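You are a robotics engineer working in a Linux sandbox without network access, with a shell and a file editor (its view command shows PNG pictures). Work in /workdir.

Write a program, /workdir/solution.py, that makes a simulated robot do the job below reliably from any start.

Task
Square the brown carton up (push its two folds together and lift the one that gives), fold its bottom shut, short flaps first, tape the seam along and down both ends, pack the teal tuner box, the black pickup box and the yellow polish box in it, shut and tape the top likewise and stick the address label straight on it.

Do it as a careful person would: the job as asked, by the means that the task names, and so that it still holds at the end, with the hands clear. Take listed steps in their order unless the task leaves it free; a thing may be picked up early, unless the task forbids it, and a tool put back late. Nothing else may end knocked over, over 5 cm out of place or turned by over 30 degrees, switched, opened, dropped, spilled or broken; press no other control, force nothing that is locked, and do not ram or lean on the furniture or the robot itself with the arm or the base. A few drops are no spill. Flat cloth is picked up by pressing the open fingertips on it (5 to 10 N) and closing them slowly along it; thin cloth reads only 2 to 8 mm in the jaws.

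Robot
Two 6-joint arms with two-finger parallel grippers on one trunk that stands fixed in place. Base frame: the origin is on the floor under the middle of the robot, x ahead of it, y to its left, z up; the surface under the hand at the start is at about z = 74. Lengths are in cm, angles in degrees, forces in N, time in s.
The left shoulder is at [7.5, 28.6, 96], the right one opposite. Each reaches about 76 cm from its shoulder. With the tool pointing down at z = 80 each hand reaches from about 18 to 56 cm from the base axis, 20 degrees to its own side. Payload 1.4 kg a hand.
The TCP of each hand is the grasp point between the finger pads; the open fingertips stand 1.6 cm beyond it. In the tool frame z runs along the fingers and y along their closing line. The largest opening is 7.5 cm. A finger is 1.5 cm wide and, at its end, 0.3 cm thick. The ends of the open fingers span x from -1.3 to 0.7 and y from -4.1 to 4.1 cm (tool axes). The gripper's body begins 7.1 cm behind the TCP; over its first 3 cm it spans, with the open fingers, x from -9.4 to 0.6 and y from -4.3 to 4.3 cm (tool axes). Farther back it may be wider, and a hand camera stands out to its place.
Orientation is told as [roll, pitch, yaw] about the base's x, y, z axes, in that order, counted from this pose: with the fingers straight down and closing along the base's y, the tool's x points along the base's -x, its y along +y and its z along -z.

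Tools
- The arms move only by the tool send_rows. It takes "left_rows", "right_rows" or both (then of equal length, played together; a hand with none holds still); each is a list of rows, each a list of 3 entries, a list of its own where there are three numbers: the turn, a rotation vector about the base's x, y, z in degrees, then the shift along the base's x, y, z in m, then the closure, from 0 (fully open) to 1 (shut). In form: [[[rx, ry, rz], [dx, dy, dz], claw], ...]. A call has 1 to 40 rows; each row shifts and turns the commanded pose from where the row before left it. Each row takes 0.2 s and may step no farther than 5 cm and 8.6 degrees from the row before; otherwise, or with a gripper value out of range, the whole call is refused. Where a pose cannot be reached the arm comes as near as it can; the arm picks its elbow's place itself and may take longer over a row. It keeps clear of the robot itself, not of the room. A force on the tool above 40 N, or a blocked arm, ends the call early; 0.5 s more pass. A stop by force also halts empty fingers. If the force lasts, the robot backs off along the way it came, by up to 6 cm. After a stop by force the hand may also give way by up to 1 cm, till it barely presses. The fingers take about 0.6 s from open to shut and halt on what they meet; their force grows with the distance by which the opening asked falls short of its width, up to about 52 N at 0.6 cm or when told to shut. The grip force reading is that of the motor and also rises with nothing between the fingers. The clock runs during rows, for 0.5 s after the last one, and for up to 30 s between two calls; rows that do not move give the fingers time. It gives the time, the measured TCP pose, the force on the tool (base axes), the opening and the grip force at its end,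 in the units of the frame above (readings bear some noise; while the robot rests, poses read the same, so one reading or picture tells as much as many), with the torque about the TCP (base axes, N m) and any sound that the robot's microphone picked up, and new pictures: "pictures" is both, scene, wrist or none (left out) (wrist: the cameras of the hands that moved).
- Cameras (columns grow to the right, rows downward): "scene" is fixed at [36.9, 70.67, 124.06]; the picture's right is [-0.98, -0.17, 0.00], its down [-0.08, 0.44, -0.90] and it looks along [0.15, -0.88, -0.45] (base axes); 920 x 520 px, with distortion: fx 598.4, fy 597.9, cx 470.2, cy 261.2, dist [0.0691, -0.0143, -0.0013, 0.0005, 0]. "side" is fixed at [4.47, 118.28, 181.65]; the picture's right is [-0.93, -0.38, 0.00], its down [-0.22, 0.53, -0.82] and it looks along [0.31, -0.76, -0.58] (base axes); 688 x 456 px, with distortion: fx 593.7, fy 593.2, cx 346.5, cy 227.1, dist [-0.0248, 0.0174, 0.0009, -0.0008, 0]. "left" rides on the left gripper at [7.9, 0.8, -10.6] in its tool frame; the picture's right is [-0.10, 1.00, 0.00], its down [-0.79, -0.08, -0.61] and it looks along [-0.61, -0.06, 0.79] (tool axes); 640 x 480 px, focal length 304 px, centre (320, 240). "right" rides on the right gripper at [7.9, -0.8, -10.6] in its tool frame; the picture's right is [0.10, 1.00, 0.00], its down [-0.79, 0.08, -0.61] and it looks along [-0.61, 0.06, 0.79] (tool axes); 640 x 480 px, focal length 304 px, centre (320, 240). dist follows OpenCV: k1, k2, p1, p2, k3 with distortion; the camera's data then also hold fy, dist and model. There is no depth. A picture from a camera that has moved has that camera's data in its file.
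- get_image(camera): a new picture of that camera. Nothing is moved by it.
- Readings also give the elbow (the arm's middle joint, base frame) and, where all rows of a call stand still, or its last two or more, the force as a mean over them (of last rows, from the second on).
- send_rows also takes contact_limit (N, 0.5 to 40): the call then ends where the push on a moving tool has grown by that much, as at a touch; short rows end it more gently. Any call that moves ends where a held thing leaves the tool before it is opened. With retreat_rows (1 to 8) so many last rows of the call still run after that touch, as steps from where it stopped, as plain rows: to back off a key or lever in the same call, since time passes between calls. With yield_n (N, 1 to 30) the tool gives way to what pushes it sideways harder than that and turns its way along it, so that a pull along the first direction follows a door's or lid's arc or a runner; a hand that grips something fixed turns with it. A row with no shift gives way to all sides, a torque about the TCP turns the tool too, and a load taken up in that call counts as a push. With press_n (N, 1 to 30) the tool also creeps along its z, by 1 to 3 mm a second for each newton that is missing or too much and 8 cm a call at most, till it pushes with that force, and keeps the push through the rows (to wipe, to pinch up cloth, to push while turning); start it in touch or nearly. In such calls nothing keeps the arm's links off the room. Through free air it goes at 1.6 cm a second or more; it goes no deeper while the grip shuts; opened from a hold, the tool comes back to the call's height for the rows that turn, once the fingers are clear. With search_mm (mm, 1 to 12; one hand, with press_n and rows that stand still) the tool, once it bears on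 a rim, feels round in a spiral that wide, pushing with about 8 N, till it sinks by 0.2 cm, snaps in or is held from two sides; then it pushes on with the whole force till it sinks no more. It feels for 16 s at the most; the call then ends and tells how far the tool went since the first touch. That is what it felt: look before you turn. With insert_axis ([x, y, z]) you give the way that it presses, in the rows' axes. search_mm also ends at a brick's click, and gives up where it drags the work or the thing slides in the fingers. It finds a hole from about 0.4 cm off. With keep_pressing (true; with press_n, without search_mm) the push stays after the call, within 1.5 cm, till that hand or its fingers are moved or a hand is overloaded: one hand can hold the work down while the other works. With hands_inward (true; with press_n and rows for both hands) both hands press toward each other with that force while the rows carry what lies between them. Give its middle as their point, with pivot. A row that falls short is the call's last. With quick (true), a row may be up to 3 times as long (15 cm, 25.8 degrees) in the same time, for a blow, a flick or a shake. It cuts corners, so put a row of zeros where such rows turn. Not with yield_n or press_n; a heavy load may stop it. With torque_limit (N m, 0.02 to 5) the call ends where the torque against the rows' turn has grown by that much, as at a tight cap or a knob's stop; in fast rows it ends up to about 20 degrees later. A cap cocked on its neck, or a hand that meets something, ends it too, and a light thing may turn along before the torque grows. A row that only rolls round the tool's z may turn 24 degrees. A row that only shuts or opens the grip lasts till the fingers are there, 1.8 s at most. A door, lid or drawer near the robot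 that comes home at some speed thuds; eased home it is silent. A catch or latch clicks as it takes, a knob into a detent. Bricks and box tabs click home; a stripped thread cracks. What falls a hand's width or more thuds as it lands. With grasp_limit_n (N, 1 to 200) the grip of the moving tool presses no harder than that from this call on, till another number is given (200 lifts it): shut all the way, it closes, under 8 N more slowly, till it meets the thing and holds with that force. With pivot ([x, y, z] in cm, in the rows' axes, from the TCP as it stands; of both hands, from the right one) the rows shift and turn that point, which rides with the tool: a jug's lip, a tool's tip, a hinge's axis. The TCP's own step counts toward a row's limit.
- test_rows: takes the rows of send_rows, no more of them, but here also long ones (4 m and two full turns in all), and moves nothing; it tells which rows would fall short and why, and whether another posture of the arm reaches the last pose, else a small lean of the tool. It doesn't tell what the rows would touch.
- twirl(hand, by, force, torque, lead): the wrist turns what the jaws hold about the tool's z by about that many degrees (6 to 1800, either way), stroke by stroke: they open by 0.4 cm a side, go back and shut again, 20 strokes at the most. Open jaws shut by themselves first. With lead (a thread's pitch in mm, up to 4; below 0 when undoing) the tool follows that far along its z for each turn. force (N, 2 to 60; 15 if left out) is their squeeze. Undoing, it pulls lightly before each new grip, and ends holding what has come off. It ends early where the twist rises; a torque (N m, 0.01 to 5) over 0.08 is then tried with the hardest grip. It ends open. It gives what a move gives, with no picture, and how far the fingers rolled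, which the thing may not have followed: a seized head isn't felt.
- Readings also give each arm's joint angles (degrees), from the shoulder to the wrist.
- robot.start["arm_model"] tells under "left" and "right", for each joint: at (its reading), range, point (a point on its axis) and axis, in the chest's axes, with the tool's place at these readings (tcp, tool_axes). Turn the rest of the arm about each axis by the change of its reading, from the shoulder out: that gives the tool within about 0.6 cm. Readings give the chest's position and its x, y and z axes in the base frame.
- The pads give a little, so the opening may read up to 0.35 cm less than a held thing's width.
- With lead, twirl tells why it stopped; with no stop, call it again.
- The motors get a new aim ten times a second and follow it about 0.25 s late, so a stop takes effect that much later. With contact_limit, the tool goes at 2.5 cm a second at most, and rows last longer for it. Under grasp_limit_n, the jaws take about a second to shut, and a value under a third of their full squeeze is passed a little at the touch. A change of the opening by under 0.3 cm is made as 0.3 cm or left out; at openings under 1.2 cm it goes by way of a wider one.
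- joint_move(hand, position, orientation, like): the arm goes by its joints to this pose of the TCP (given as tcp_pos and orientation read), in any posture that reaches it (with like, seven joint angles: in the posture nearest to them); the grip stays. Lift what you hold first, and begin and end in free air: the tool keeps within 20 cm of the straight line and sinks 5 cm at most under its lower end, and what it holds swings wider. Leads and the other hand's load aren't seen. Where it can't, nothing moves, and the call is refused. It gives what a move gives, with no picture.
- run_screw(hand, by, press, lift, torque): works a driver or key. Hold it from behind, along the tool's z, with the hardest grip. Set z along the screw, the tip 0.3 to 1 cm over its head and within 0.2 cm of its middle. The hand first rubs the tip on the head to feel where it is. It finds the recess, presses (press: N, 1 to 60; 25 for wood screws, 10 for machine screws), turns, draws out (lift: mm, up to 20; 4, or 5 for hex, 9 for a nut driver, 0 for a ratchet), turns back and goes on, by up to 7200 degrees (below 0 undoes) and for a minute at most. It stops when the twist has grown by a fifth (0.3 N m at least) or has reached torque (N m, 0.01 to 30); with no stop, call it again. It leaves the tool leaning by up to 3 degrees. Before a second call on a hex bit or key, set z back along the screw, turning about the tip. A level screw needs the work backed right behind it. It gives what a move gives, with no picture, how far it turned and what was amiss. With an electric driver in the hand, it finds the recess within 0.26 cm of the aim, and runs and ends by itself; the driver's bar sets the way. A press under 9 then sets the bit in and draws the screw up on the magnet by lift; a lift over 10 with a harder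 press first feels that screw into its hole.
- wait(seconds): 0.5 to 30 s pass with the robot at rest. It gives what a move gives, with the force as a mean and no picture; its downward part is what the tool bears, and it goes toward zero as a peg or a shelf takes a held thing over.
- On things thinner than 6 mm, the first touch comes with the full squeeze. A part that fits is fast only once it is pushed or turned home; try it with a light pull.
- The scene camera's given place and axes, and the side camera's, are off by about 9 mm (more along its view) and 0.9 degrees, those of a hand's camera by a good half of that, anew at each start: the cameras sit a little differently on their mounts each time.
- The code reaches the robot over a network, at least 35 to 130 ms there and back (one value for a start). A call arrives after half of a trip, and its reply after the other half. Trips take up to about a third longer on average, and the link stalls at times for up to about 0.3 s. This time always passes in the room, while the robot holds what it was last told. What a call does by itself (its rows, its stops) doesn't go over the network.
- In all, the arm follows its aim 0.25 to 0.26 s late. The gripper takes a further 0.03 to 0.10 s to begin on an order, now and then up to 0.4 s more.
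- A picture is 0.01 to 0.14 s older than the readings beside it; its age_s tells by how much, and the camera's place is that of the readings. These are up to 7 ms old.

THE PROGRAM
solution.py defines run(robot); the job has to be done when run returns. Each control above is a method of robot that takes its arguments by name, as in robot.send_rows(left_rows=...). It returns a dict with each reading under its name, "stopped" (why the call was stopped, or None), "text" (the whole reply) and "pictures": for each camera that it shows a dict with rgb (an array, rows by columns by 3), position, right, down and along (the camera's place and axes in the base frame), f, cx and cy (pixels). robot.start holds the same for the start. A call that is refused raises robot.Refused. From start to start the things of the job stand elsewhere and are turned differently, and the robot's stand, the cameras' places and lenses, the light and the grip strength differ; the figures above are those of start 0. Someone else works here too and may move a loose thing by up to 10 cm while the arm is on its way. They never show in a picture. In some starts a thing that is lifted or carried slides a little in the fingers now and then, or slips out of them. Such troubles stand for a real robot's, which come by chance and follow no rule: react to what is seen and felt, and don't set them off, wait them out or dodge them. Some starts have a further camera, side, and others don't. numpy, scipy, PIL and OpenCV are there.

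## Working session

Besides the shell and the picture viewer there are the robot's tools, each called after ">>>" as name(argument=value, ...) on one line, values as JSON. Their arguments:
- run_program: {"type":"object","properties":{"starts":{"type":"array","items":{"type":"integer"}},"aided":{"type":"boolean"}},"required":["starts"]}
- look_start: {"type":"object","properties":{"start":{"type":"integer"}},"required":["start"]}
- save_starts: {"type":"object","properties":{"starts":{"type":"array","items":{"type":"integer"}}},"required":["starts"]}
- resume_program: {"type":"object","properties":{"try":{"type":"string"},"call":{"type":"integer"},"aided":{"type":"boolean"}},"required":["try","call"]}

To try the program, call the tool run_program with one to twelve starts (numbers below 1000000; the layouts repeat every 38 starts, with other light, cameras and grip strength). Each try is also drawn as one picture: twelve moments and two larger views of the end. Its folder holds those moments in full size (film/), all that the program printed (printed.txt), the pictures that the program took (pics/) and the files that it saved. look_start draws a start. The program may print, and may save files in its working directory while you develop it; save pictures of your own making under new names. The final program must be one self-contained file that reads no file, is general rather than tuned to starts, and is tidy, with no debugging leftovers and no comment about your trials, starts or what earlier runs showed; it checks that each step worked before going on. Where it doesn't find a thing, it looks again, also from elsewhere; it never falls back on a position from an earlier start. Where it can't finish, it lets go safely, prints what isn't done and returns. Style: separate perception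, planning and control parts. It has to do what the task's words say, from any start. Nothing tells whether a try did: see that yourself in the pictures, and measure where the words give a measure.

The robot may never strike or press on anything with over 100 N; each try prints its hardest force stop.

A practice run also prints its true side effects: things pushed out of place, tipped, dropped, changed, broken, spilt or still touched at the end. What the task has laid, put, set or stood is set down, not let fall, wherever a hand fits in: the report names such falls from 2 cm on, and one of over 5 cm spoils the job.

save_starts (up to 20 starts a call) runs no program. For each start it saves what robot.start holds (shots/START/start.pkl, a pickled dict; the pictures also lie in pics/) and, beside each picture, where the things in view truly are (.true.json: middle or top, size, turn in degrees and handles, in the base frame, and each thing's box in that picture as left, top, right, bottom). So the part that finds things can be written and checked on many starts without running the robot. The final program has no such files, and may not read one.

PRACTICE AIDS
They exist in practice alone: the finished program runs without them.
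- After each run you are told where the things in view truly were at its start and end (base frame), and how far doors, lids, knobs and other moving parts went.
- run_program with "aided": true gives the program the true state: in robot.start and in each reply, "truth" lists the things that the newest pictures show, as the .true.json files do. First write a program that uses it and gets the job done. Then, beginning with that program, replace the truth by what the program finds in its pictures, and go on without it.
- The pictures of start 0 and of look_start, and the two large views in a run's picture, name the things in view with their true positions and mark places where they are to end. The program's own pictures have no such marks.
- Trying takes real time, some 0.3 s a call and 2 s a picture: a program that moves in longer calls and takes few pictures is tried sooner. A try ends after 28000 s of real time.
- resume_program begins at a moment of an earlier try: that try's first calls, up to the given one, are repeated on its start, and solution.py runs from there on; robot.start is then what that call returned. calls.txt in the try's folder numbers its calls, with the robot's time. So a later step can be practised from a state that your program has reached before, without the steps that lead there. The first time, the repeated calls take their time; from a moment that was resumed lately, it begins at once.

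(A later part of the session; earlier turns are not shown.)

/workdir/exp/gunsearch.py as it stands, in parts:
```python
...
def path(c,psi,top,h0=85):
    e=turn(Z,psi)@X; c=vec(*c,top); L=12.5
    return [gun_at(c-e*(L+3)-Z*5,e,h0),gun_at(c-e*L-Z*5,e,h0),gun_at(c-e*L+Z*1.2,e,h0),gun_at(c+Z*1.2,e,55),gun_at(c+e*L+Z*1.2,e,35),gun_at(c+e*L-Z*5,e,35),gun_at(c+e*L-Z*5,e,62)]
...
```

```bash
cd /workdir; python3 keyviews.py 109 227 228 229 230 231 232 233 234 235 236 237; ls pics/key227.png; cat keyviews.py; grep -v "send_rows$\|get_image$" runs/109_start232/calls.txt | head; ls runs/109_start232
```

```text
pics/key227.png
import sys, glob, os, numpy as np, cv2
from PIL import Image, ImageDraw
run=sys.argv[1]; starts=[int(a) for a in sys.argv[2:]]
def frac(f):
    h=cv2.cvtColor(cv2.imread(f),cv2.COLOR_BGR2HSV)
    return (((h[...,0]<8)|(h[...,0]>170))&(h[...,1]>110)&(h[...,2]>70))[:130,:400].mean()
rows=[]
for s in starts:
    fs=sorted(glob.glob(f'runs/{run}_start{s}/pics/*_left.png')+glob.glob(f'runs/{run}_start{s}/pics/*_right.png'))
    gun=[i for i,f in enumerate(fs) if 'left' in f and i>35 and frac(f)>0.15]
    lasts=[i for k,i in enumerate(gun) if k+1==len(gun) or gun[k+1]-i>12]
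    try:
        pick=[next(j for j in range(i+1,len(fs)) if 'right' in fs[j]) for i in lasts[:2]]
        first2=[i for i in gun if i>lasts[0]][0]
        pick.insert(1,[j for j in range(lasts[0],first2) if 'right' in fs[j]][-3])
    except Exception: pick=[]
    rows.append([(s,fs[j]) for j in pick]+[(s,sorted(glob.glob(f'runs/{run}_start{s}/film/*.png'))[-1])])
W,H=250,156
M=Image.new('RGB',(W*8,H*((len(rows)+1)//2)))
for r,row in enumerate(rows):
    for c,(s,f) in enumerate(row):
        im=Image.open(f).convert('RGB').crop((130,100,570,375) if 'film' in f else (110,0,510,250)).resize((W,H)); ImageDraw.Draw(im).text((3,3),f'{s} '+os.path.basename(f)[:-4],fill='cyan'); M.paste(im,(W*(c+4*(r%2)),H*(r//2)))
M.save(f'pics/key{starts[0]}.png')
calls.txt
film
film.png
pics
printed.txt
solution.py
```

View /workdir/pics/key227.png

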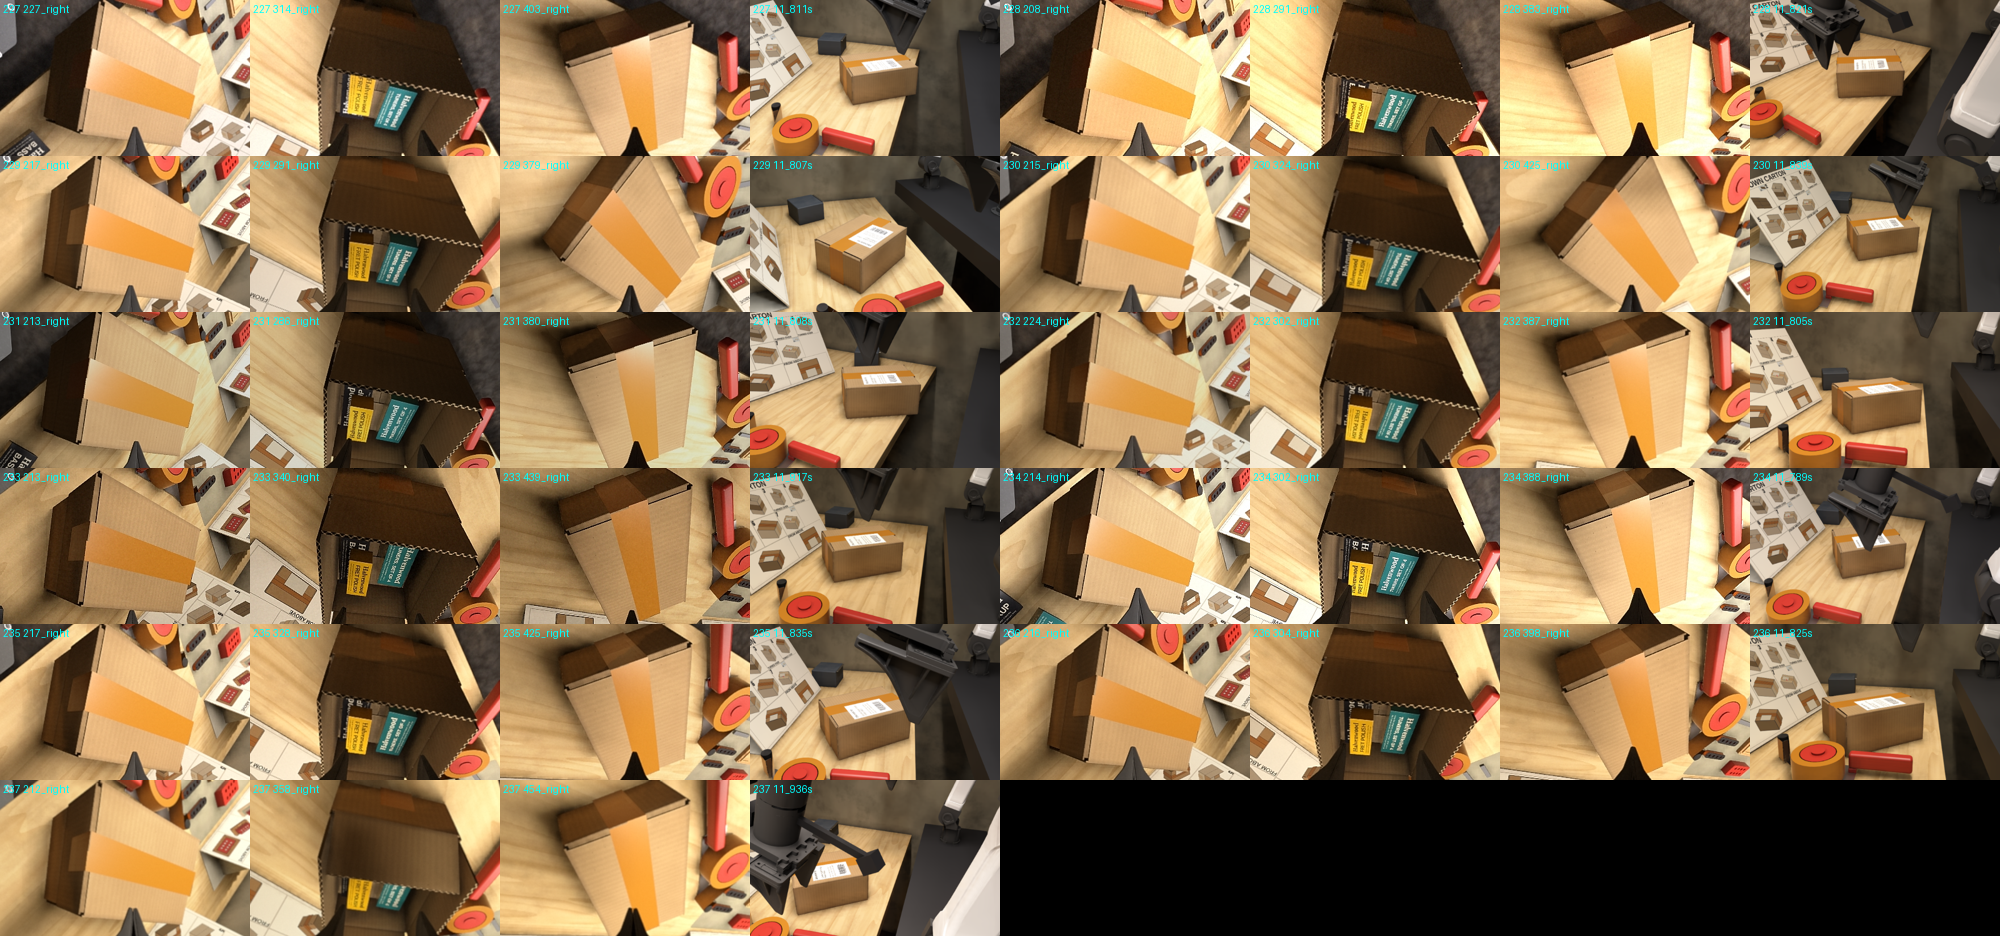

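>>> run_program(starts=[238,239,240,243,244,245,246,248,249,250])

```text
start 238: the program ran to its end; ended at 775 s after 374 calls; force stops 1, the hardest at 40 N; side effects: none; picture: runs/110_start238/film.png
truly, at the start (base frame, cm): brown carton middle [48.4, 10.2, 74.2], turned -100.0 degrees; teal tuner box middle [37.6, -25.3, 76.0], turned 43.0 degrees; brown carton inside top [44.0, 11.0, 82.3], turned -100.0 degrees; black pickup box middle [33.7, -36.4, 75.7], turned 8.0 degrees; yellow polish box middle [50.8, -27.9, 75.7], turned 44.0 degrees; address label middle [63.8, -33.3, 81.5], turned -96.0 degrees; brown carton back bottom flap middle [36.6, -3.9, 75.1], turned to 0.0 degrees (shut 90.0, open 0.0); brown carton front bottom flap middle [39.4, 11.8, 74.2], turned to 0.0 degrees (shut 90.0, open 0.0); brown carton right bottom flap middle [36.4, -6.9, 74.5], turned to -0.0 degrees (shut 90.0, open 0.0); brown carton left bottom flap middle [40.3, 14.7, 74.8], turned to 0.0 degrees (shut 90.0, open 0.0); brown carton right wall middle [45.0, -8.5, 74.5], turned to 2.0 degrees (shut 90.0, open 0.0); brown carton back wall middle [45.6, -5.5, 75.1], turned to 178.0 degrees (shut 90.0, open 0.0); brown carton left wall middle [48.9, 13.2, 74.8], turned to 2.0 degrees (shut 90.0, open 0.0); brown carton right top flap middle [53.6, -10.0, 74.5], turned to -0.0 degrees (shut 90.0, open 0.0); brown carton back top flap middle [54.6, -7.1, 75.1], turned to 0.0 degrees (shut 90.0, open 0.0); brown carton front top flap middle [57.4, 8.6, 74.2], turned to 0.0 degrees (shut 90.0, open 0.0)
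truly, at the end (base frame, cm): brown carton middle [48.3, -7.6, 79.2], turned -145.0 degrees; teal tuner box middle [44.7, 4.7, 76.7], turned 34.0 degrees; brown carton inside top [43.6, -0.9, 74.8], turned -145.0 degrees; black pickup box middle [48.6, -3.1, 76.4], turned 35.0 degrees; yellow polish box middle [48.6, -1.5, 79.9], turned 36.0 degrees; address label middle [41.3, 1.6, 84.5], turned -55.0 degrees; brown carton right top flap middle [37.7, -5.0, 83.9], turned to 89.9 degrees (shut 90.0, open 0.0); grey bar magnet middle [37.5, 48.5, 74.4], turned -90.0 degrees; brown carton right wall middle [34.4, -7.4, 79.2], turned to 89.1 degrees (shut 90.0, open 0.0); red tape gun middle [50.5, 33.1, 76.9], turned 5.0 degrees; grey bar magnet middle [42.5, 48.5, 74.4], turned -90.0 degrees; brown carton back wall middle [38.7, 5.7, 79.2], turned to 90.9 degrees (shut 90.0, open 0.0); brown carton back top flap middle [41.1, 2.3, 84.3], turned to 90.2 degrees (shut 90.0, open 0.0); brown carton front top flap middle [46.0, -4.3, 84.3], turned to 90.2 degrees (shut 90.0, open 0.0); wound coil middle [49.0, 48.0, 74.7], turned -90.0 degrees; brown carton left top flap middle [49.4, 3.1, 83.9], turned to 89.9 degrees (shut 90.0, open 0.0)
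truly, parts that move: brown carton back bottom flap turns from 90 (shut) to 0 (open) degrees: 0 at the start, -2.1 to 90.3 on the way, 90 at the end; brown carton front bottom flap turns from 90 (shut) to 0 (open) degrees: 0 at the start, -1.5 to 90.3 on the way, 90 at the end; brown carton right bottom flap turns from 90 (shut) to 0 (open) degrees: -0 at the start, -0.3 to 102.6 on the way, 89.7 at the end; brown carton left bottom flap turns from 90 (shut) to 0 (open) degrees: 0 at the start, 0 to 93.7 on the way, 89.7 at the end; brown carton right wall turns from 90 (shut) to 0 (open) degrees: 2 at the start, 2 to 135.1 on the way, 89.1 at the end; brown carton back wall turns from 90 (shut) to 0 (open) degrees: 178 at the start, 45 to 178 on the way, 90.9 at the end; brown carton left wall turns from 90 (shut) to 0 (open) degrees: 2 at the start, 2 to 135.1 on the way, 89.1 at the end; brown carton right top flap turns from 90 (shut) to 0 (open) degrees: -0 at the start, -1.5 to 97.2 on the way, 89.9 at the end
The carton is packed, taped and labelled.

start 239: the program ran to its end; ended at 782 s after 376 calls; force stops 0; side effects: none; picture: runs/110_start239/film.png
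truly, at the start (base frame, cm): brown carton middle [39.1, 7.6, 74.2], turned -68.0 degrees; teal tuner box middle [43.4, -28.3, 76.0], turned 80.0 degrees; brown carton inside top [35.0, 5.9, 82.3], turned -68.0 degrees; black pickup box middle [35.3, -32.7, 75.7], turned 93.0 degrees; yellow polish box middle [53.2, -33.6, 75.7], turned -57.0 degrees; address label middle [65.9, -29.4, 81.5], turned -107.0 degrees; brown carton left bottom flap middle [29.9, 7.1, 74.8], turned to 0.0 degrees (shut 90.0, open 0.0); brown carton front bottom flap middle [30.7, 4.2, 74.2], turned to 0.0 degrees (shut 90.0, open 0.0); brown carton left wall middle [38.0, 10.4, 74.8], turned to 2.0 degrees (shut 90.0, open 0.0); brown carton back bottom flap middle [36.6, -10.7, 75.1], turned to 0.0 degrees (shut 90.0, open 0.0); brown carton left top flap middle [46.2, 13.6, 74.8], turned to 0.0 degrees (shut 90.0, open 0.0); brown carton back wall middle [45.1, -7.3, 75.1], turned to 178.0 degrees (shut 90.0, open 0.0); brown carton front top flap middle [47.6, 11.0, 74.2], turned to 0.0 degrees (shut 90.0, open 0.0); brown carton back top flap middle [53.5, -3.9, 75.1], turned to 0.0 degrees (shut 90.0, open 0.0); red tape gun middle [47.6, 31.3, 76.9], turned 8.0 degrees; label feeder middle [68.4, -30.2, 77.7], turned -107.0 degrees
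truly, at the end (base frame, cm): brown carton middle [47.6, -6.9, 79.2], turned -146.0 degrees; teal tuner box middle [44.1, 5.4, 76.7], turned 32.0 degrees; brown carton inside top [43.1, -0.2, 74.8], turned -146.0 degrees; black pickup box middle [47.8, -2.0, 76.4], turned -147.0 degrees; yellow polish box middle [48.2, -0.7, 79.9], turned 34.0 degrees; address label middle [40.9, 2.4, 84.5], turned -55.0 degrees; red tape gun middle [47.9, 31.3, 76.9], turned 8.0 degrees; grey bar magnet middle [37.5, 48.5, 74.4], turned -90.0 degrees; brown carton right top flap middle [37.1, -4.1, 83.9], turned to 89.9 degrees (shut 90.0, open 0.0); brown carton right wall middle [33.7, -6.4, 79.2], turned to 89.4 degrees (shut 90.0, open 0.0); grey bar magnet middle [42.5, 48.5, 74.4], turned -90.0 degrees; brown carton back wall middle [38.4, 6.6, 79.2], turned to 90.6 degrees (shut 90.0, open 0.0); brown carton back top flap middle [40.6, 3.2, 84.3], turned to 90.1 degrees (shut 90.0, open 0.0); brown carton front top flap middle [45.3, -3.6, 84.3], turned to 90.2 degrees (shut 90.0, open 0.0); wound coil middle [49.0, 48.0, 74.7], turned -90.0 degrees; brown carton left top flap middle [48.9, 3.7, 83.9], turned to 89.9 degrees (shut 90.0, open 0.0)
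truly, parts that move: brown carton left bottom flap turns from 90 (shut) to 0 (open) degrees: 0 at the start, 0 to 94.1 on the way, 89.7 at the end; brown carton front bottom flap turns from 90 (shut) to 0 (open) degrees: 0 at the start, -1.4 to 90.3 on the way, 90 at the end; brown carton left wall turns from 90 (shut) to 0 (open) degrees: 2 at the start, 2 to 135.1 on the way, 89.4 at the end; brown carton back bottom flap turns from 90 (shut) to 0 (open) degrees: 0 at the start, -2.2 to 90.3 on the way, 90 at the end; brown carton left top flap turns from 90 (shut) to 0 (open) degrees: 0 at the start, 0 to 94 on the way, 89.9 at the end; brown carton back wall turns from 90 (shut) to 0 (open) degrees: 178 at the start, 45 to 178 on the way, 90.6 at the end; brown carton front top flap turns from 90 (shut) to 0 (open) degrees: 0 at the start, 0 to 90.3 on the way, 90.2 at the end; brown carton back top flap turns from 90 (shut) to 0 (open) degrees: 0 at the start, -1.5 to 90.3 on the way, 90.1 at the end
The carton is packed, taped and labelled.

start 240: the program ran to its end; ended at 804 s after 401 calls; force stops 0; side effects: none; picture: runs/110_start240/film.png
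truly, at the start (base frame, cm): brown carton middle [45.4, -0.2, 74.2], turned -87.0 degrees; teal tuner box middle [57.8, -46.6, 76.0], turned -178.0 degrees; brown carton inside top [40.9, -0.4, 82.3], turned -87.0 degrees; black pickup box middle [42.4, -40.5, 75.7], turned 118.0 degrees; yellow polish box middle [58.1, -34.6, 75.7], turned -145.0 degrees; address label middle [69.9, -43.3, 81.5], turned -78.0 degrees; brown carton left bottom flap middle [36.5, 2.4, 74.8], turned to 0.0 degrees (shut 90.0, open 0.0); brown carton front bottom flap middle [36.3, -0.6, 74.2], turned to 0.0 degrees (shut 90.0, open 0.0); brown carton left wall middle [45.2, 2.8, 74.8], turned to 2.0 degrees (shut 90.0, open 0.0); brown carton back bottom flap middle [37.0, -16.6, 75.1], turned to 0.0 degrees (shut 90.0, open 0.0); brown carton back wall middle [46.1, -16.2, 75.1], turned to 178.0 degrees (shut 90.0, open 0.0); brown carton left top flap middle [54.0, 3.2, 74.8], turned to 0.0 degrees (shut 90.0, open 0.0); brown carton front top flap middle [54.5, 0.2, 74.2], turned to 0.0 degrees (shut 90.0, open 0.0); brown carton back top flap middle [55.2, -15.7, 75.1], turned to 0.0 degrees (shut 90.0, open 0.0); red tape gun middle [52.3, 21.6, 76.9], turned 3.0 degrees
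truly, at the end (base frame, cm): brown carton middle [48.1, -7.5, 79.2], turned -144.0 degrees; teal tuner box middle [44.1, 4.5, 76.7], turned -148.0 degrees; brown carton inside top [43.3, -1.0, 74.8], turned -144.0 degrees; black pickup box middle [47.9, -2.6, 76.4], turned -144.0 degrees; yellow polish box middle [48.6, -1.5, 79.9], turned -142.0 degrees; address label middle [41.0, 1.7, 84.5], turned -54.0 degrees; grey bar magnet middle [42.5, 38.5, 74.4], turned -90.0 degrees; brown carton right top flap middle [37.4, -5.2, 83.9], turned to 89.9 degrees (shut 90.0, open 0.0); grey bar magnet middle [47.5, 38.5, 74.4], turned -90.0 degrees; brown carton right wall middle [34.2, -7.6, 79.2], turned to 89.1 degrees (shut 90.0, open 0.0); brown carton back wall middle [38.3, 5.5, 79.2], turned to 90.9 degrees (shut 90.0, open 0.0); brown carton back top flap middle [40.7, 2.2, 84.3], turned to 90.1 degrees (shut 90.0, open 0.0); brown carton front top flap middle [45.7, -4.3, 84.3], turned to 90.2 degrees (shut 90.0, open 0.0); red tape gun middle [52.2, 21.5, 76.9], turned 3.0 degrees; wound coil middle [54.0, 38.0, 74.7], turned -90.0 degrees; brown carton left top flap middle [49.0, 3.2, 83.9], turned to 89.9 degrees (shut 90.0, open 0.0)
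truly, parts that move: brown carton left bottom flap turns from 90 (shut) to 0 (open) degrees: 0 at the start, 0 to 94.1 on the way, 89.7 at the end; brown carton front bottom flap turns from 90 (shut) to 0 (open) degrees: 0 at the start, -1.4 to 90.3 on the way, 90 at the end; brown carton left wall turns from 90 (shut) to 0 (open) degrees: 2 at the start, 2 to 135.1 on the way, 89.1 at the end; brown carton back bottom flap turns from 90 (shut) to 0 (open) degrees: 0 at the start, -2.1 to 90.3 on the way, 90 at the end; brown carton back wall turns from 90 (shut) to 0 (open) degrees: 178 at the start, 45 to 178 on the way, 90.9 at the end; brown carton left top flap turns from 90 (shut) to 0 (open) degrees: 0 at the start, 0 to 94.6 on the way, 89.9 at the end; brown carton front top flap turns from 90 (shut) to 0 (open) degrees: 0 at the start, -1.3 to 90.3 on the way, 90.2 at the end; brown carton back top flap turns from 90 (shut) to 0 (open) degrees: 0 at the start, -2.6 to 90.3 on the way, 90.1 at the end
The carton is packed, taped and labelled.

start 243: the program ran to its end; ended at 844 s after 389 calls; force stops 0; side effects: none; picture: runs/110_start243/film.png
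truly, at the start (base frame, cm): brown carton middle [46.5, 10.5, 74.2], turned -90.0 degrees; teal tuner box middle [43.0, -27.0, 76.0], turned -90.0 degrees; brown carton inside top [42.0, 10.5, 82.3], turned -90.0 degrees; black pickup box middle [31.9, -25.3, 75.7], turned -70.0 degrees; yellow polish box middle [50.3, -24.7, 75.7], turned 83.0 degrees; address label middle [63.5, -28.0, 81.5], turned -90.0 degrees; brown carton front bottom flap middle [37.4, 10.5, 74.2], turned to 0.0 degrees (shut 90.0, open 0.0); brown carton left bottom flap middle [37.8, 13.5, 74.8], turned to 0.0 degrees (shut 90.0, open 0.0); brown carton back bottom flap middle [37.4, -5.5, 75.1], turned to 0.0 degrees (shut 90.0, open 0.0); brown carton right bottom flap middle [37.8, -8.5, 74.5], turned to -0.0 degrees (shut 90.0, open 0.0); brown carton right wall middle [46.5, -8.5, 74.5], turned to 2.0 degrees (shut 90.0, open 0.0); brown carton back wall middle [46.5, -5.5, 75.1], turned to 178.0 degrees (shut 90.0, open 0.0); brown carton left wall middle [46.5, 13.5, 74.8], turned to 2.0 degrees (shut 90.0, open 0.0); brown carton right top flap middle [55.2, -8.5, 74.5], turned to -0.0 degrees (shut 90.0, open 0.0); brown carton back top flap middle [55.6, -5.5, 75.1], turned to 0.0 degrees (shut 90.0, open 0.0); label feeder middle [66.1, -28.0, 77.7], turned -90.0 degrees
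truly, at the end (base frame, cm): brown carton middle [48.1, -7.7, 79.2], turned -145.0 degrees; teal tuner box middle [43.0, 3.3, 76.7], turned -144.0 degrees; brown carton inside top [43.3, -1.1, 74.8], turned -145.0 degrees; black pickup box middle [48.6, -3.3, 76.4], turned -147.0 degrees; yellow polish box middle [48.5, -1.8, 79.9], turned 36.0 degrees; address label middle [41.1, 1.6, 84.5], turned -54.0 degrees; red tape gun middle [49.0, 31.9, 76.9], turned 5.0 degrees; grey bar magnet middle [37.5, 48.5, 74.4], turned -90.0 degrees; brown carton right top flap middle [37.5, -5.2, 83.9], turned to 89.9 degrees (shut 90.0, open 0.0); brown carton right wall middle [34.1, -7.6, 79.2], turned to 89.5 degrees (shut 90.0, open 0.0); grey bar magnet middle [42.5, 48.5, 74.4], turned -90.0 degrees; brown carton back wall middle [38.5, 5.5, 79.2], turned to 90.5 degrees (shut 90.0, open 0.0); brown carton back top flap middle [40.8, 2.2, 84.3], turned to 90.1 degrees (shut 90.0, open 0.0); brown carton front top flap middle [45.7, -4.4, 84.3], turned to 90.2 degrees (shut 90.0, open 0.0); wound coil middle [49.0, 48.0, 74.7], turned -90.0 degrees; brown carton left top flap middle [49.1, 3.0, 83.9], turned to 89.9 degrees (shut 90.0, open 0.0)
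truly, parts that move: brown carton front bottom flap turns from 90 (shut) to 0 (open) degrees: 0 at the start, -1.5 to 90.3 on the way, 90 at the end; brown carton left bottom flap turns from 90 (shut) to 0 (open) degrees: 0 at the start, 0 to 93.4 on the way, 89.7 at the end; brown carton back bottom flap turns from 90 (shut) to 0 (open) degrees: 0 at the start, -2.1 to 90.3 on the way, 90 at the end; brown carton right bottom flap turns from 90 (shut) to 0 (open) degrees: -0 at the start, -0 to 102.7 on the way, 89.9 at the end; brown carton right wall turns from 90 (shut) to 0 (open) degrees: 2 at the start, 2 to 135.1 on the way, 89.5 at the end; brown carton back wall turns from 90 (shut) to 0 (open) degrees: 178 at the start, 45 to 178 on the way, 90.5 at the end; brown carton left wall turns from 90 (shut) to 0 (open) degrees: 2 at the start, 2 to 135.1 on the way, 89.5 at the end; brown carton right top flap turns from 90 (shut) to 0 (open) degrees: -0 at the start, -2.8 to 97.1 on the way, 89.9 at the end
The carton is packed, taped and labelled.

start 244: the program ran to its end; ended at 790 s after 391 calls; force stops 0; side effects: none; picture: runs/110_start244/film.png
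truly, at the start (base frame, cm): brown carton middle [46.0, 3.7, 74.2], turned -88.0 degrees; teal tuner box middle [37.8, -32.1, 76.0], turned -91.0 degrees; brown carton inside top [41.6, 3.6, 82.3], turned -88.0 degrees; black pickup box middle [30.1, -34.4, 75.7], turned -82.0 degrees; yellow polish box middle [47.2, -32.1, 75.7], turned 19.0 degrees; address label middle [60.5, -32.8, 81.5], turned -85.0 degrees; brown carton front bottom flap middle [36.9, 3.4, 74.2], turned to 0.0 degrees (shut 90.0, open 0.0); brown carton left bottom flap middle [37.2, 6.4, 74.8], turned to 0.0 degrees (shut 90.0, open 0.0); brown carton right bottom flap middle [37.8, -15.6, 74.5], turned to -0.0 degrees (shut 90.0, open 0.0); brown carton back bottom flap middle [37.4, -12.6, 75.1], turned to 0.0 degrees (shut 90.0, open 0.0); brown carton left wall middle [45.9, 6.7, 74.8], turned to 2.0 degrees (shut 90.0, open 0.0); brown carton back wall middle [46.5, -12.3, 75.1], turned to 178.0 degrees (shut 90.0, open 0.0); brown carton left top flap middle [54.7, 7.0, 74.8], turned to 0.0 degrees (shut 90.0, open 0.0); brown carton right top flap middle [55.3, -15.1, 74.5], turned to -0.0 degrees (shut 90.0, open 0.0); brown carton front top flap middle [55.1, 4.0, 74.2], turned to 0.0 degrees (shut 90.0, open 0.0); brown carton back top flap middle [55.6, -12.0, 75.1], turned to 0.0 degrees (shut 90.0, open 0.0)
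truly, at the end (base frame, cm): brown carton middle [47.6, -7.4, 79.2], turned -143.0 degrees; teal tuner box middle [43.6, 5.0, 76.7], turned -146.0 degrees; brown carton inside top [42.7, -0.9, 74.8], turned -143.0 degrees; black pickup box middle [47.6, -2.6, 76.4], turned 36.0 degrees; yellow polish box middle [47.9, -1.3, 79.9], turned 37.0 degrees; address label middle [40.6, 1.5, 84.5], turned -55.0 degrees; grey bar magnet middle [32.5, 43.5, 74.4], turned -90.0 degrees; red tape gun middle [43.6, 26.9, 76.9], turned -2.0 degrees; grey bar magnet middle [37.5, 43.5, 74.4], turned -90.0 degrees; wound coil middle [44.0, 43.0, 74.7], turned -90.0 degrees; brown carton right top flap middle [37.0, -5.1, 83.9], turned to 89.9 degrees (shut 90.0, open 0.0); brown carton right wall middle [33.7, -7.6, 79.2], turned to 89.5 degrees (shut 90.0, open 0.0); brown carton back top flap middle [40.2, 2.4, 84.3], turned to 90.1 degrees (shut 90.0, open 0.0); brown carton back wall middle [37.7, 5.6, 79.2], turned to 90.5 degrees (shut 90.0, open 0.0); wound coil middle [50.0, 43.0, 74.7], turned -90.0 degrees; brown carton front top flap middle [45.2, -4.2, 84.3], turned to 90.2 degrees (shut 90.0, open 0.0)
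truly, parts that move: brown carton front bottom flap turns from 90 (shut) to 0 (open) degrees: 0 at the start, -1.5 to 90.3 on the way, 90 at the end; brown carton left bottom flap turns from 90 (shut) to 0 (open) degrees: 0 at the start, 0 to 94.3 on the way, 89.7 at the end; brown carton right bottom flap turns from 90 (shut) to 0 (open) degrees: -0 at the start, -0.1 to 101.9 on the way, 89.9 at the end; brown carton back bottom flap turns from 90 (shut) to 0 (open) degrees: 0 at the start, -2.1 to 90.3 on the way, 90 at the end; brown carton left wall turns from 90 (shut) to 0 (open) degrees: 2 at the start, 2 to 135.1 on the way, 89.5 at the end; brown carton back wall turns from 90 (shut) to 0 (open) degrees: 178 at the start, 45 to 178 on the way, 90.5 at the end; brown carton left top flap turns from 90 (shut) to 0 (open) degrees: 0 at the start, 0 to 94.9 on the way, 89.9 at the end; brown carton right top flap turns from 90 (shut) to 0 (open) degrees: -0 at the start, -4.7 to 97.5 on the way, 89.9 at the end
The carton is packed, taped and labelled.

start 245: the program ran to its end; ended at 941 s after 464 calls; force stops 0; side effects: none; picture: runs/110_start245/film.png
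truly, at the start (base frame, cm): brown carton middle [45.4, 8.8, 74.2], turned -93.0 degrees; teal tuner box middle [42.3, -26.4, 76.0], turned -96.0 degrees; brown carton inside top [41.0, 9.0, 82.3], turned -93.0 degrees; black pickup box middle [33.4, -27.1, 75.7], turned -94.0 degrees; yellow polish box middle [50.6, -24.1, 75.7], turned 71.0 degrees; address label middle [62.6, -31.7, 81.5], turned -121.0 degrees; brown carton left bottom flap middle [36.8, 12.2, 74.8], turned to 0.0 degrees (shut 90.0, open 0.0); brown carton front bottom flap middle [36.3, 9.2, 74.2], turned to 0.0 degrees (shut 90.0, open 0.0); brown carton left wall middle [45.6, 11.8, 74.8], turned to 2.0 degrees (shut 90.0, open 0.0); brown carton back bottom flap middle [35.5, -6.8, 75.1], turned to 0.0 degrees (shut 90.0, open 0.0); brown carton right bottom flap middle [35.8, -9.8, 74.5], turned to -0.0 degrees (shut 90.0, open 0.0); brown carton back wall middle [44.7, -7.2, 75.1], turned to 178.0 degrees (shut 90.0, open 0.0); brown carton left top flap middle [54.3, 11.4, 74.8], turned to 0.0 degrees (shut 90.0, open 0.0); brown carton front top flap middle [54.5, 8.3, 74.2], turned to 0.0 degrees (shut 90.0, open 0.0); brown carton right wall middle [44.5, -10.2, 74.5], turned to 2.0 degrees (shut 90.0, open 0.0); brown carton back top flap middle [53.8, -7.6, 75.1], turned to 0.0 degrees (shut 90.0, open 0.0)
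truly, at the end (base frame, cm): brown carton middle [48.5, -3.5, 79.2], turned -141.0 degrees; teal tuner box middle [44.1, 8.5, 76.7], turned 37.0 degrees; brown carton inside top [43.4, 2.9, 74.8], turned -141.0 degrees; black pickup box middle [48.6, 1.0, 76.4], turned -143.0 degrees; yellow polish box middle [48.6, 2.5, 79.9], turned 39.0 degrees; address label middle [42.7, 6.1, 84.5], turned -51.0 degrees; red tape gun middle [48.9, 32.2, 76.9], turned 3.0 degrees; grey bar magnet middle [37.5, 48.5, 74.4], turned -90.0 degrees; brown carton back top flap middle [40.7, 6.0, 84.3], turned to 90.1 degrees (shut 90.0, open 0.0); brown carton back wall middle [38.2, 9.2, 79.2], turned to 90.5 degrees (shut 90.0, open 0.0); grey bar magnet middle [42.5, 48.5, 74.4], turned -90.0 degrees; brown carton right top flap middle [37.7, -1.6, 83.9], turned to 89.9 degrees (shut 90.0, open 0.0); brown carton left top flap middle [48.9, 7.2, 83.9], turned to 89.9 degrees (shut 90.0, open 0.0); brown carton right wall middle [34.6, -4.1, 79.2], turned to 89.5 degrees (shut 90.0, open 0.0); wound coil middle [49.0, 48.0, 74.7], turned -90.0 degrees; brown carton left wall middle [52.1, 9.8, 79.2], turned to 89.5 degrees (shut 90.0, open 0.0)
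truly, parts that move: brown carton left bottom flap turns from 90 (shut) to 0 (open) degrees: 0 at the start, 0 to 95.2 on the way, 89.7 at the end; brown carton front bottom flap turns from 90 (shut) to 0 (open) degrees: 0 at the start, -1.4 to 90.3 on the way, 90 at the end; brown carton left wall turns from 90 (shut) to 0 (open) degrees: 2 at the start, 2 to 135.1 on the way, 89.5 at the end; brown carton back bottom flap turns from 90 (shut) to 0 (open) degrees: 0 at the start, -2.1 to 90.3 on the way, 90 at the end; brown carton right bottom flap turns from 90 (shut) to 0 (open) degrees: -0 at the start, -0 to 101.7 on the way, 89.7 at the end; brown carton back wall turns from 90 (shut) to 0 (open) degrees: 178 at the start, 45 to 178 on the way, 90.5 at the end; brown carton left top flap turns from 90 (shut) to 0 (open) degrees: 0 at the start, 0 to 95.3 on the way, 89.9 at the end; brown carton front top flap turns from 90 (shut) to 0 (open) degrees: 0 at the start, 0 to 90.3 on the way, 90.2 at the end
The carton is packed, taped and labelled.

start 246: the program ran to its end; ended at 830 s after 377 calls; force stops 1, the hardest at 40 N; side effects: none; picture: runs/110_start246/film.png
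truly, at the start (base frame, cm): brown carton middle [43.9, 8.7, 74.2], turned -72.0 degrees; teal tuner box middle [43.2, -27.0, 76.0], turned -94.0 degrees; brown carton inside top [39.7, 7.3, 82.3], turned -72.0 degrees; black pickup box middle [35.0, -25.7, 75.7], turned -84.0 degrees; yellow polish box middle [54.4, -28.3, 75.7], turned -88.0 degrees; address label middle [63.6, -29.9, 81.5], turned -65.0 degrees; brown carton left bottom flap middle [34.6, 8.8, 74.8], turned to 0.0 degrees (shut 90.0, open 0.0); brown carton front bottom flap middle [35.2, 5.8, 74.2], turned to 0.0 degrees (shut 90.0, open 0.0); brown carton right bottom flap middle [41.6, -12.1, 74.5], turned to -0.0 degrees (shut 90.0, open 0.0); brown carton back bottom flap middle [40.2, -9.3, 75.1], turned to 0.0 degrees (shut 90.0, open 0.0); brown carton left wall middle [42.9, 11.6, 74.8], turned to 2.0 degrees (shut 90.0, open 0.0); brown carton back wall middle [48.9, -6.5, 75.1], turned to 178.0 degrees (shut 90.0, open 0.0); brown carton left top flap middle [51.2, 14.3, 74.8], turned to 0.0 degrees (shut 90.0, open 0.0); brown carton front top flap middle [52.6, 11.6, 74.2], turned to 0.0 degrees (shut 90.0, open 0.0); label feeder middle [65.9, -28.8, 77.7], turned -65.0 degrees; brown carton back top flap middle [57.6, -3.6, 75.1], turned to 0.0 degrees (shut 90.0, open 0.0)
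truly, at the end (base frame, cm): brown carton middle [47.8, -7.3, 79.2], turned -143.0 degrees; teal tuner box middle [44.0, 4.6, 76.7], turned -147.0 degrees; brown carton inside top [42.8, -0.8, 74.8], turned -143.0 degrees; black pickup box middle [48.1, -2.8, 76.4], turned -143.0 degrees; yellow polish box middle [48.0, -1.6, 79.9], turned -144.0 degrees; address label middle [40.7, 2.0, 84.5], turned -51.0 degrees; grey bar magnet middle [37.5, 48.5, 74.4], turned -90.0 degrees; brown carton right top flap middle [37.1, -5.1, 83.9], turned to 89.9 degrees (shut 90.0, open 0.0); brown carton right wall middle [33.9, -7.5, 79.2], turned to 89.4 degrees (shut 90.0, open 0.0); grey bar magnet middle [42.5, 48.5, 74.4], turned -90.0 degrees; brown carton back wall middle [37.8, 5.7, 79.2], turned to 90.6 degrees (shut 90.0, open 0.0); brown carton back top flap middle [40.2, 2.5, 84.3], turned to 90.2 degrees (shut 90.0, open 0.0); red tape gun middle [53.1, 35.0, 76.9], turned -1.0 degrees; brown carton front top flap middle [45.3, -4.0, 84.3], turned to 90.2 degrees (shut 90.0, open 0.0); wound coil middle [49.0, 48.0, 74.7], turned -90.0 degrees; brown carton left top flap middle [48.5, 3.5, 83.9], turned to 89.9 degrees (shut 90.0, open 0.0)
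truly, parts that move: brown carton left bottom flap turns from 90 (shut) to 0 (open) degrees: 0 at the start, 0 to 93.5 on the way, 89.7 at the end; brown carton front bottom flap turns from 90 (shut) to 0 (open) degrees: 0 at the start, -1.4 to 90.3 on the way, 90 at the end; brown carton right bottom flap turns from 90 (shut) to 0 (open) degrees: -0 at the start, -0.3 to 102.2 on the way, 89.9 at the end; brown carton back bottom flap turns from 90 (shut) to 0 (open) degrees: 0 at the start, -2.2 to 90.3 on the way, 90 at the end; brown carton left wall turns from 90 (shut) to 0 (open) degrees: 2 at the start, 2 to 135.1 on the way, 89.4 at the end; brown carton back wall turns from 90 (shut) to 0 (open) degrees: 178 at the start, 45 to 178 on the way, 90.6 at the end; brown carton left top flap turns from 90 (shut) to 0 (open) degrees: 0 at the start, 0 to 94.5 on the way, 89.9 at the end; brown carton front top flap turns from 90 (shut) to 0 (open) degrees: 0 at the start, -1 to 90.3 on the way, 90.2 at the end
The carton is packed, taped and labelled.

start 248: the program ran to its end; ended at 1058 s after 543 calls; force stops 0; side effects: none; picture: runs/110_start248/film.png
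truly, at the start (base frame, cm): brown carton middle [46.3, 10.9, 74.2], turned -95.0 degrees; teal tuner box middle [48.0, -22.8, 76.0], turned 132.0 degrees; brown carton inside top [41.8, 11.3, 82.3], turned -95.0 degrees; black pickup box middle [36.4, -26.8, 75.7], turned -86.0 degrees; yellow polish box middle [47.8, -36.4, 75.7], turned 148.0 degrees; address label middle [65.4, -28.4, 81.5], turned -115.0 degrees; brown carton back bottom flap middle [35.7, -4.1, 75.1], turned to 0.0 degrees (shut 90.0, open 0.0); brown carton front bottom flap middle [37.2, 11.8, 74.2], turned to 0.0 degrees (shut 90.0, open 0.0); brown carton right bottom flap middle [35.8, -7.2, 74.5], turned to -0.0 degrees (shut 90.0, open 0.0); brown carton left bottom flap middle [37.9, 14.7, 74.8], turned to 0.0 degrees (shut 90.0, open 0.0); brown carton back wall middle [44.8, -5.0, 75.1], turned to 178.0 degrees (shut 90.0, open 0.0); brown carton right wall middle [44.5, -8.0, 74.5], turned to 2.0 degrees (shut 90.0, open 0.0); brown carton left wall middle [46.6, 13.9, 74.8], turned to 2.0 degrees (shut 90.0, open 0.0); brown carton back top flap middle [53.9, -5.8, 75.1], turned to 0.0 degrees (shut 90.0, open 0.0); brown carton front top flap middle [55.4, 10.1, 74.2], turned to 0.0 degrees (shut 90.0, open 0.0); brown carton left top flap middle [55.3, 13.1, 74.8], turned to 0.0 degrees (shut 90.0, open 0.0)
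truly, at the end (base frame, cm): brown carton middle [48.4, -7.5, 79.2], turned -145.0 degrees; brown carton inside top [43.6, -0.9, 74.8], turned -145.0 degrees; black pickup box middle [49.5, -2.6, 76.4], turned -144.0 degrees; address label middle [41.7, 1.5, 84.5], turned -55.0 degrees; red tape gun middle [44.5, 32.3, 76.9], turned 5.0 degrees; brown carton right top flap middle [37.7, -5.0, 83.9], turned to 89.9 degrees (shut 90.0, open 0.0); grey bar magnet middle [37.5, 48.5, 74.4], turned -90.0 degrees; brown carton right wall middle [34.4, -7.4, 79.2], turned to 89.3 degrees (shut 90.0, open 0.0); brown carton back top flap middle [41.1, 2.4, 84.3], turned to 90.0 degrees (shut 90.0, open 0.0); brown carton back wall middle [38.7, 5.7, 79.2], turned to 90.7 degrees (shut 90.0, open 0.0); grey bar magnet middle [42.5, 48.5, 74.4], turned -90.0 degrees; brown carton front top flap middle [46.0, -4.2, 84.3], turned to 90.2 degrees (shut 90.0, open 0.0); wound coil middle [49.0, 48.0, 74.7], turned -90.0 degrees; brown carton left top flap middle [49.4, 3.2, 83.9], turned to 89.9 degrees (shut 90.0, open 0.0); wound coil middle [55.0, 48.0, 74.7], turned -90.0 degrees; brown carton left wall middle [52.7, 5.6, 79.2], turned to 89.3 degrees (shut 90.0, open 0.0)
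truly, parts that move: brown carton back bottom flap turns from 90 (shut) to 0 (open) degrees: 0 at the start, -2.2 to 90.3 on the way, 90 at the end; brown carton front bottom flap turns from 90 (shut) to 0 (open) degrees: 0 at the start, -1.5 to 90.3 on the way, 90 at the end; brown carton right bottom flap turns from 90 (shut) to 0 (open) degrees: -0 at the start, -0.2 to 101.2 on the way, 89.9 at the end; brown carton left bottom flap turns from 90 (shut) to 0 (open) degrees: 0 at the start, 0 to 94.1 on the way, 89.7 at the end; brown carton back wall turns from 90 (shut) to 0 (open) degrees: 178 at the start, 45 to 178 on the way, 90.7 at the end; brown carton right wall turns from 90 (shut) to 0 (open) degrees: 2 at the start, 2 to 135.1 on the way, 89.3 at the end; brown carton left wall turns from 90 (shut) to 0 (open) degrees: 2 at the start, 2 to 135.1 on the way, 89.3 at the end; brown carton back top flap turns from 90 (shut) to 0 (open) degrees: 0 at the start, -2.4 to 90.3 on the way, 90 at the end
Beginning a step again: the tape does not lie along the whole seam and down both ends.
The carton is packed, taped and labelled.

start 249: the program ran to its end; ended at 890 s after 436 calls; force stops 0; side effects: none; picture: runs/110_start249/film.png
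truly, at the start (base frame, cm): brown carton middle [28.2, 2.7, 74.2], turned -83.0 degrees; teal tuner box middle [36.8, -33.7, 76.0], turned 84.0 degrees; brown carton inside top [23.8, 2.2, 82.3], turned -83.0 degrees; black pickup box middle [22.4, -34.4, 75.7], turned -83.0 degrees; yellow polish box middle [44.6, -28.1, 75.7], turned -83.0 degrees; address label middle [56.3, -40.8, 81.5], turned -64.0 degrees; brown carton left wall middle [27.8, 5.7, 74.8], turned to 2.0 degrees (shut 90.0, open 0.0); brown carton left bottom flap middle [19.2, 4.6, 74.8], turned to 0.0 degrees (shut 90.0, open 0.0); brown carton front bottom flap middle [19.2, 1.6, 74.2], turned to 0.0 degrees (shut 90.0, open 0.0); brown carton left top flap middle [36.5, 6.8, 74.8], turned to 0.0 degrees (shut 90.0, open 0.0); brown carton front top flap middle [37.3, 3.9, 74.2], turned to 0.0 degrees (shut 90.0, open 0.0); brown carton back wall middle [30.3, -13.1, 75.1], turned to 178.0 degrees (shut 90.0, open 0.0); brown carton right bottom flap middle [22.0, -17.2, 74.5], turned to -0.0 degrees (shut 90.0, open 0.0); brown carton right wall middle [30.7, -16.1, 74.5], turned to 2.0 degrees (shut 90.0, open 0.0); brown carton back bottom flap middle [21.2, -14.3, 75.1], turned to 0.0 degrees (shut 90.0, open 0.0); brown carton back top flap middle [39.3, -12.0, 75.1], turned to 0.0 degrees (shut 90.0, open 0.0)
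truly, at the end (base frame, cm): brown carton middle [45.7, -5.1, 79.2], turned -139.0 degrees; teal tuner box middle [41.0, 6.3, 76.7], turned 38.0 degrees; brown carton inside top [40.4, 1.1, 74.8], turned -139.0 degrees; black pickup box middle [45.3, -0.8, 76.4], turned 41.0 degrees; yellow polish box middle [45.3, 0.4, 80.0], turned -139.0 degrees; address label middle [42.4, -1.0, 84.5], turned -47.0 degrees; red tape gun middle [35.8, 24.2, 76.9], turned 0.0 degrees; grey bar magnet middle [32.5, 38.5, 74.4], turned -90.0 degrees; grey bar magnet middle [27.5, 38.5, 74.4], turned -90.0 degrees; wound coil middle [39.0, 38.0, 74.7], turned -90.0 degrees; wound coil middle [45.0, 38.0, 74.7], turned -90.0 degrees; brown carton back top flap middle [37.5, 4.1, 84.3], turned to 90.1 degrees (shut 90.0, open 0.0); brown carton right top flap middle [34.9, -3.5, 83.9], turned to 89.9 degrees (shut 90.0, open 0.0); brown carton back wall middle [34.9, 7.2, 79.2], turned to 90.7 degrees (shut 90.0, open 0.0); brown carton right wall middle [31.8, -6.2, 79.2], turned to 89.3 degrees (shut 90.0, open 0.0); brown carton left top flap middle [45.7, 5.7, 83.9], turned to 89.9 degrees (shut 90.0, open 0.0)
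truly, parts that move: brown carton left wall turns from 90 (shut) to 0 (open) degrees: 2 at the start, 2 to 135.1 on the way, 89.3 at the end; brown carton left bottom flap turns from 90 (shut) to 0 (open) degrees: 0 at the start, 0 to 93.7 on the way, 89.7 at the end; brown carton front bottom flap turns from 90 (shut) to 0 (open) degrees: 0 at the start, -1.4 to 90.3 on the way, 90 at the end; brown carton left top flap turns from 90 (shut) to 0 (open) degrees: 0 at the start, 0 to 93.3 on the way, 89.9 at the end; brown carton front top flap turns from 90 (shut) to 0 (open) degrees: 0 at the start, 0 to 90.3 on the way, 90.2 at the end; brown carton back wall turns from 90 (shut) to 0 (open) degrees: 178 at the start, 45 to 178 on the way, 90.7 at the end; brown carton right bottom flap turns from 90 (shut) to 0 (open) degrees: -0 at the start, -0 to 100 on the way, 89.9 at the end; brown carton right wall turns from 90 (shut) to 0 (open) degrees: 2 at the start, 2 to 135.1 on the way, 89.3 at the end
The carton is packed, taped and labelled.

start 250: the program ran to its end; ended at 788 s after 386 calls; force stops 0; side effects: none; picture: runs/110_start250/film.png
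truly, at the start (base frame, cm): brown carton middle [46.5, 10.5, 74.2], turned -90.0 degrees; teal tuner box middle [43.0, -27.0, 76.0], turned -90.0 degrees; brown carton inside top [42.0, 10.5, 82.3], turned -90.0 degrees; black pickup box middle [31.5, -32.2, 75.7], turned 77.0 degrees; yellow polish box middle [51.7, -36.0, 75.7], turned 14.0 degrees; address label middle [63.5, -28.0, 81.5], turned -90.0 degrees; brown carton front bottom flap middle [37.4, 10.5, 74.2], turned to 0.0 degrees (shut 90.0, open 0.0); brown carton left bottom flap middle [37.8, 13.5, 74.8], turned to 0.0 degrees (shut 90.0, open 0.0); brown carton back bottom flap middle [37.4, -5.5, 75.1], turned to 0.0 degrees (shut 90.0, open 0.0); brown carton right bottom flap middle [37.8, -8.5, 74.5], turned to -0.0 degrees (shut 90.0, open 0.0); brown carton left wall middle [46.5, 13.5, 74.8], turned to 2.0 degrees (shut 90.0, open 0.0); brown carton back wall middle [46.5, -5.5, 75.1], turned to 178.0 degrees (shut 90.0, open 0.0); brown carton right wall middle [46.5, -8.5, 74.5], turned to 2.0 degrees (shut 90.0, open 0.0); brown carton left top flap middle [55.2, 13.5, 74.8], turned to 0.0 degrees (shut 90.0, open 0.0); brown carton front top flap middle [55.6, 10.5, 74.2], turned to 0.0 degrees (shut 90.0, open 0.0); label feeder middle [66.1, -28.0, 77.7], turned -90.0 degrees
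truly, at the end (base frame, cm): brown carton middle [48.1, -7.0, 79.2], turned -146.0 degrees; teal tuner box middle [44.6, 5.0, 76.7], turned -148.0 degrees; brown carton inside top [43.5, -0.2, 74.8], turned -146.0 degrees; black pickup box middle [48.4, -2.3, 76.4], turned -146.0 degrees; yellow polish box middle [48.7, -1.1, 79.9], turned 34.0 degrees; address label middle [41.6, 2.4, 84.5], turned -57.0 degrees; red tape gun middle [48.3, 32.0, 76.9], turned 5.0 degrees; grey bar magnet middle [37.5, 48.5, 74.4], turned -90.0 degrees; brown carton right top flap middle [37.5, -4.3, 83.9], turned to 89.8 degrees (shut 90.0, open 0.0); brown carton right wall middle [34.1, -6.6, 79.2], turned to 89.1 degrees (shut 90.0, open 0.0); grey bar magnet middle [42.5, 48.5, 74.4], turned -90.0 degrees; brown carton back wall middle [38.6, 6.4, 79.2], turned to 90.9 degrees (shut 90.0, open 0.0); brown carton back top flap middle [40.9, 3.1, 84.3], turned to 90.1 degrees (shut 90.0, open 0.0); brown carton front top flap middle [45.8, -3.6, 84.3], turned to 90.1 degrees (shut 90.0, open 0.0); wound coil middle [49.0, 48.0, 74.7], turned -90.0 degrees; brown carton left top flap middle [49.3, 3.7, 83.9], turned to 89.8 degrees (shut 90.0, open 0.0)
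truly, parts that move: brown carton front bottom flap turns from 90 (shut) to 0 (open) degrees: 0 at the start, -1.5 to 90.3 on the way, 90 at the end; brown carton left bottom flap turns from 90 (shut) to 0 (open) degrees: 0 at the start, 0 to 93.7 on the way, 89.7 at the end; brown carton back bottom flap turns from 90 (shut) to 0 (open) degrees: 0 at the start, -2.1 to 90.3 on the way, 90 at the end; brown carton right bottom flap turns from 90 (shut) to 0 (open) degrees: -0 at the start, -0 to 103.6 on the way, 89.9 at the end; brown carton left wall turns from 90 (shut) to 0 (open) degrees: 2 at the start, 2 to 135.1 on the way, 89.1 at the end; brown carton back wall turns from 90 (shut) to 0 (open) degrees: 178 at the start, 45 to 178 on the way, 90.9 at the end; brown carton right wall turns from 90 (shut) to 0 (open) degrees: 2 at the start, 2 to 135.1 on the way, 89.1 at the end; brown carton left top flap turns from 90 (shut) to 0 (open) degrees: 0 at the start, 0 to 92.7 on the way, 89.8 at the end
The carton is packed, taped and labelled.
```

```bash
cd /workdir; python3 keyviews.py 110 238 239 240 243 244 245 246 248 249 250; cat > _m.py <<'E'
import cv2, numpy as np, glob, os
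fs=sorted(glob.glob('runs/110_start248/pics/*_left.png')+glob.glob('runs/110_start248/pics/*_right.png'))
fs=[f for f in fs if int(os.path.basename(f).split('_')[0])>190]
print(len(fs))
ims=[]
for f in fs:
    im=cv2.resize(cv2.imread(f)[:330,80:560],(160,110)); cv2.putText(im,os.path.basename(f)[:5],(2,12),0,0.45,(255,255,0),1); ims.append(im)
while len(ims)%12: ims.append(np.zeros_like(ims[0]))
cv2.imwrite('pics/all248.png',np.vstack([np.hstack(ims[i:i+12]) for i in range(0,len(ims),12)]))
E
python3 _m.py
```

```text
66
```

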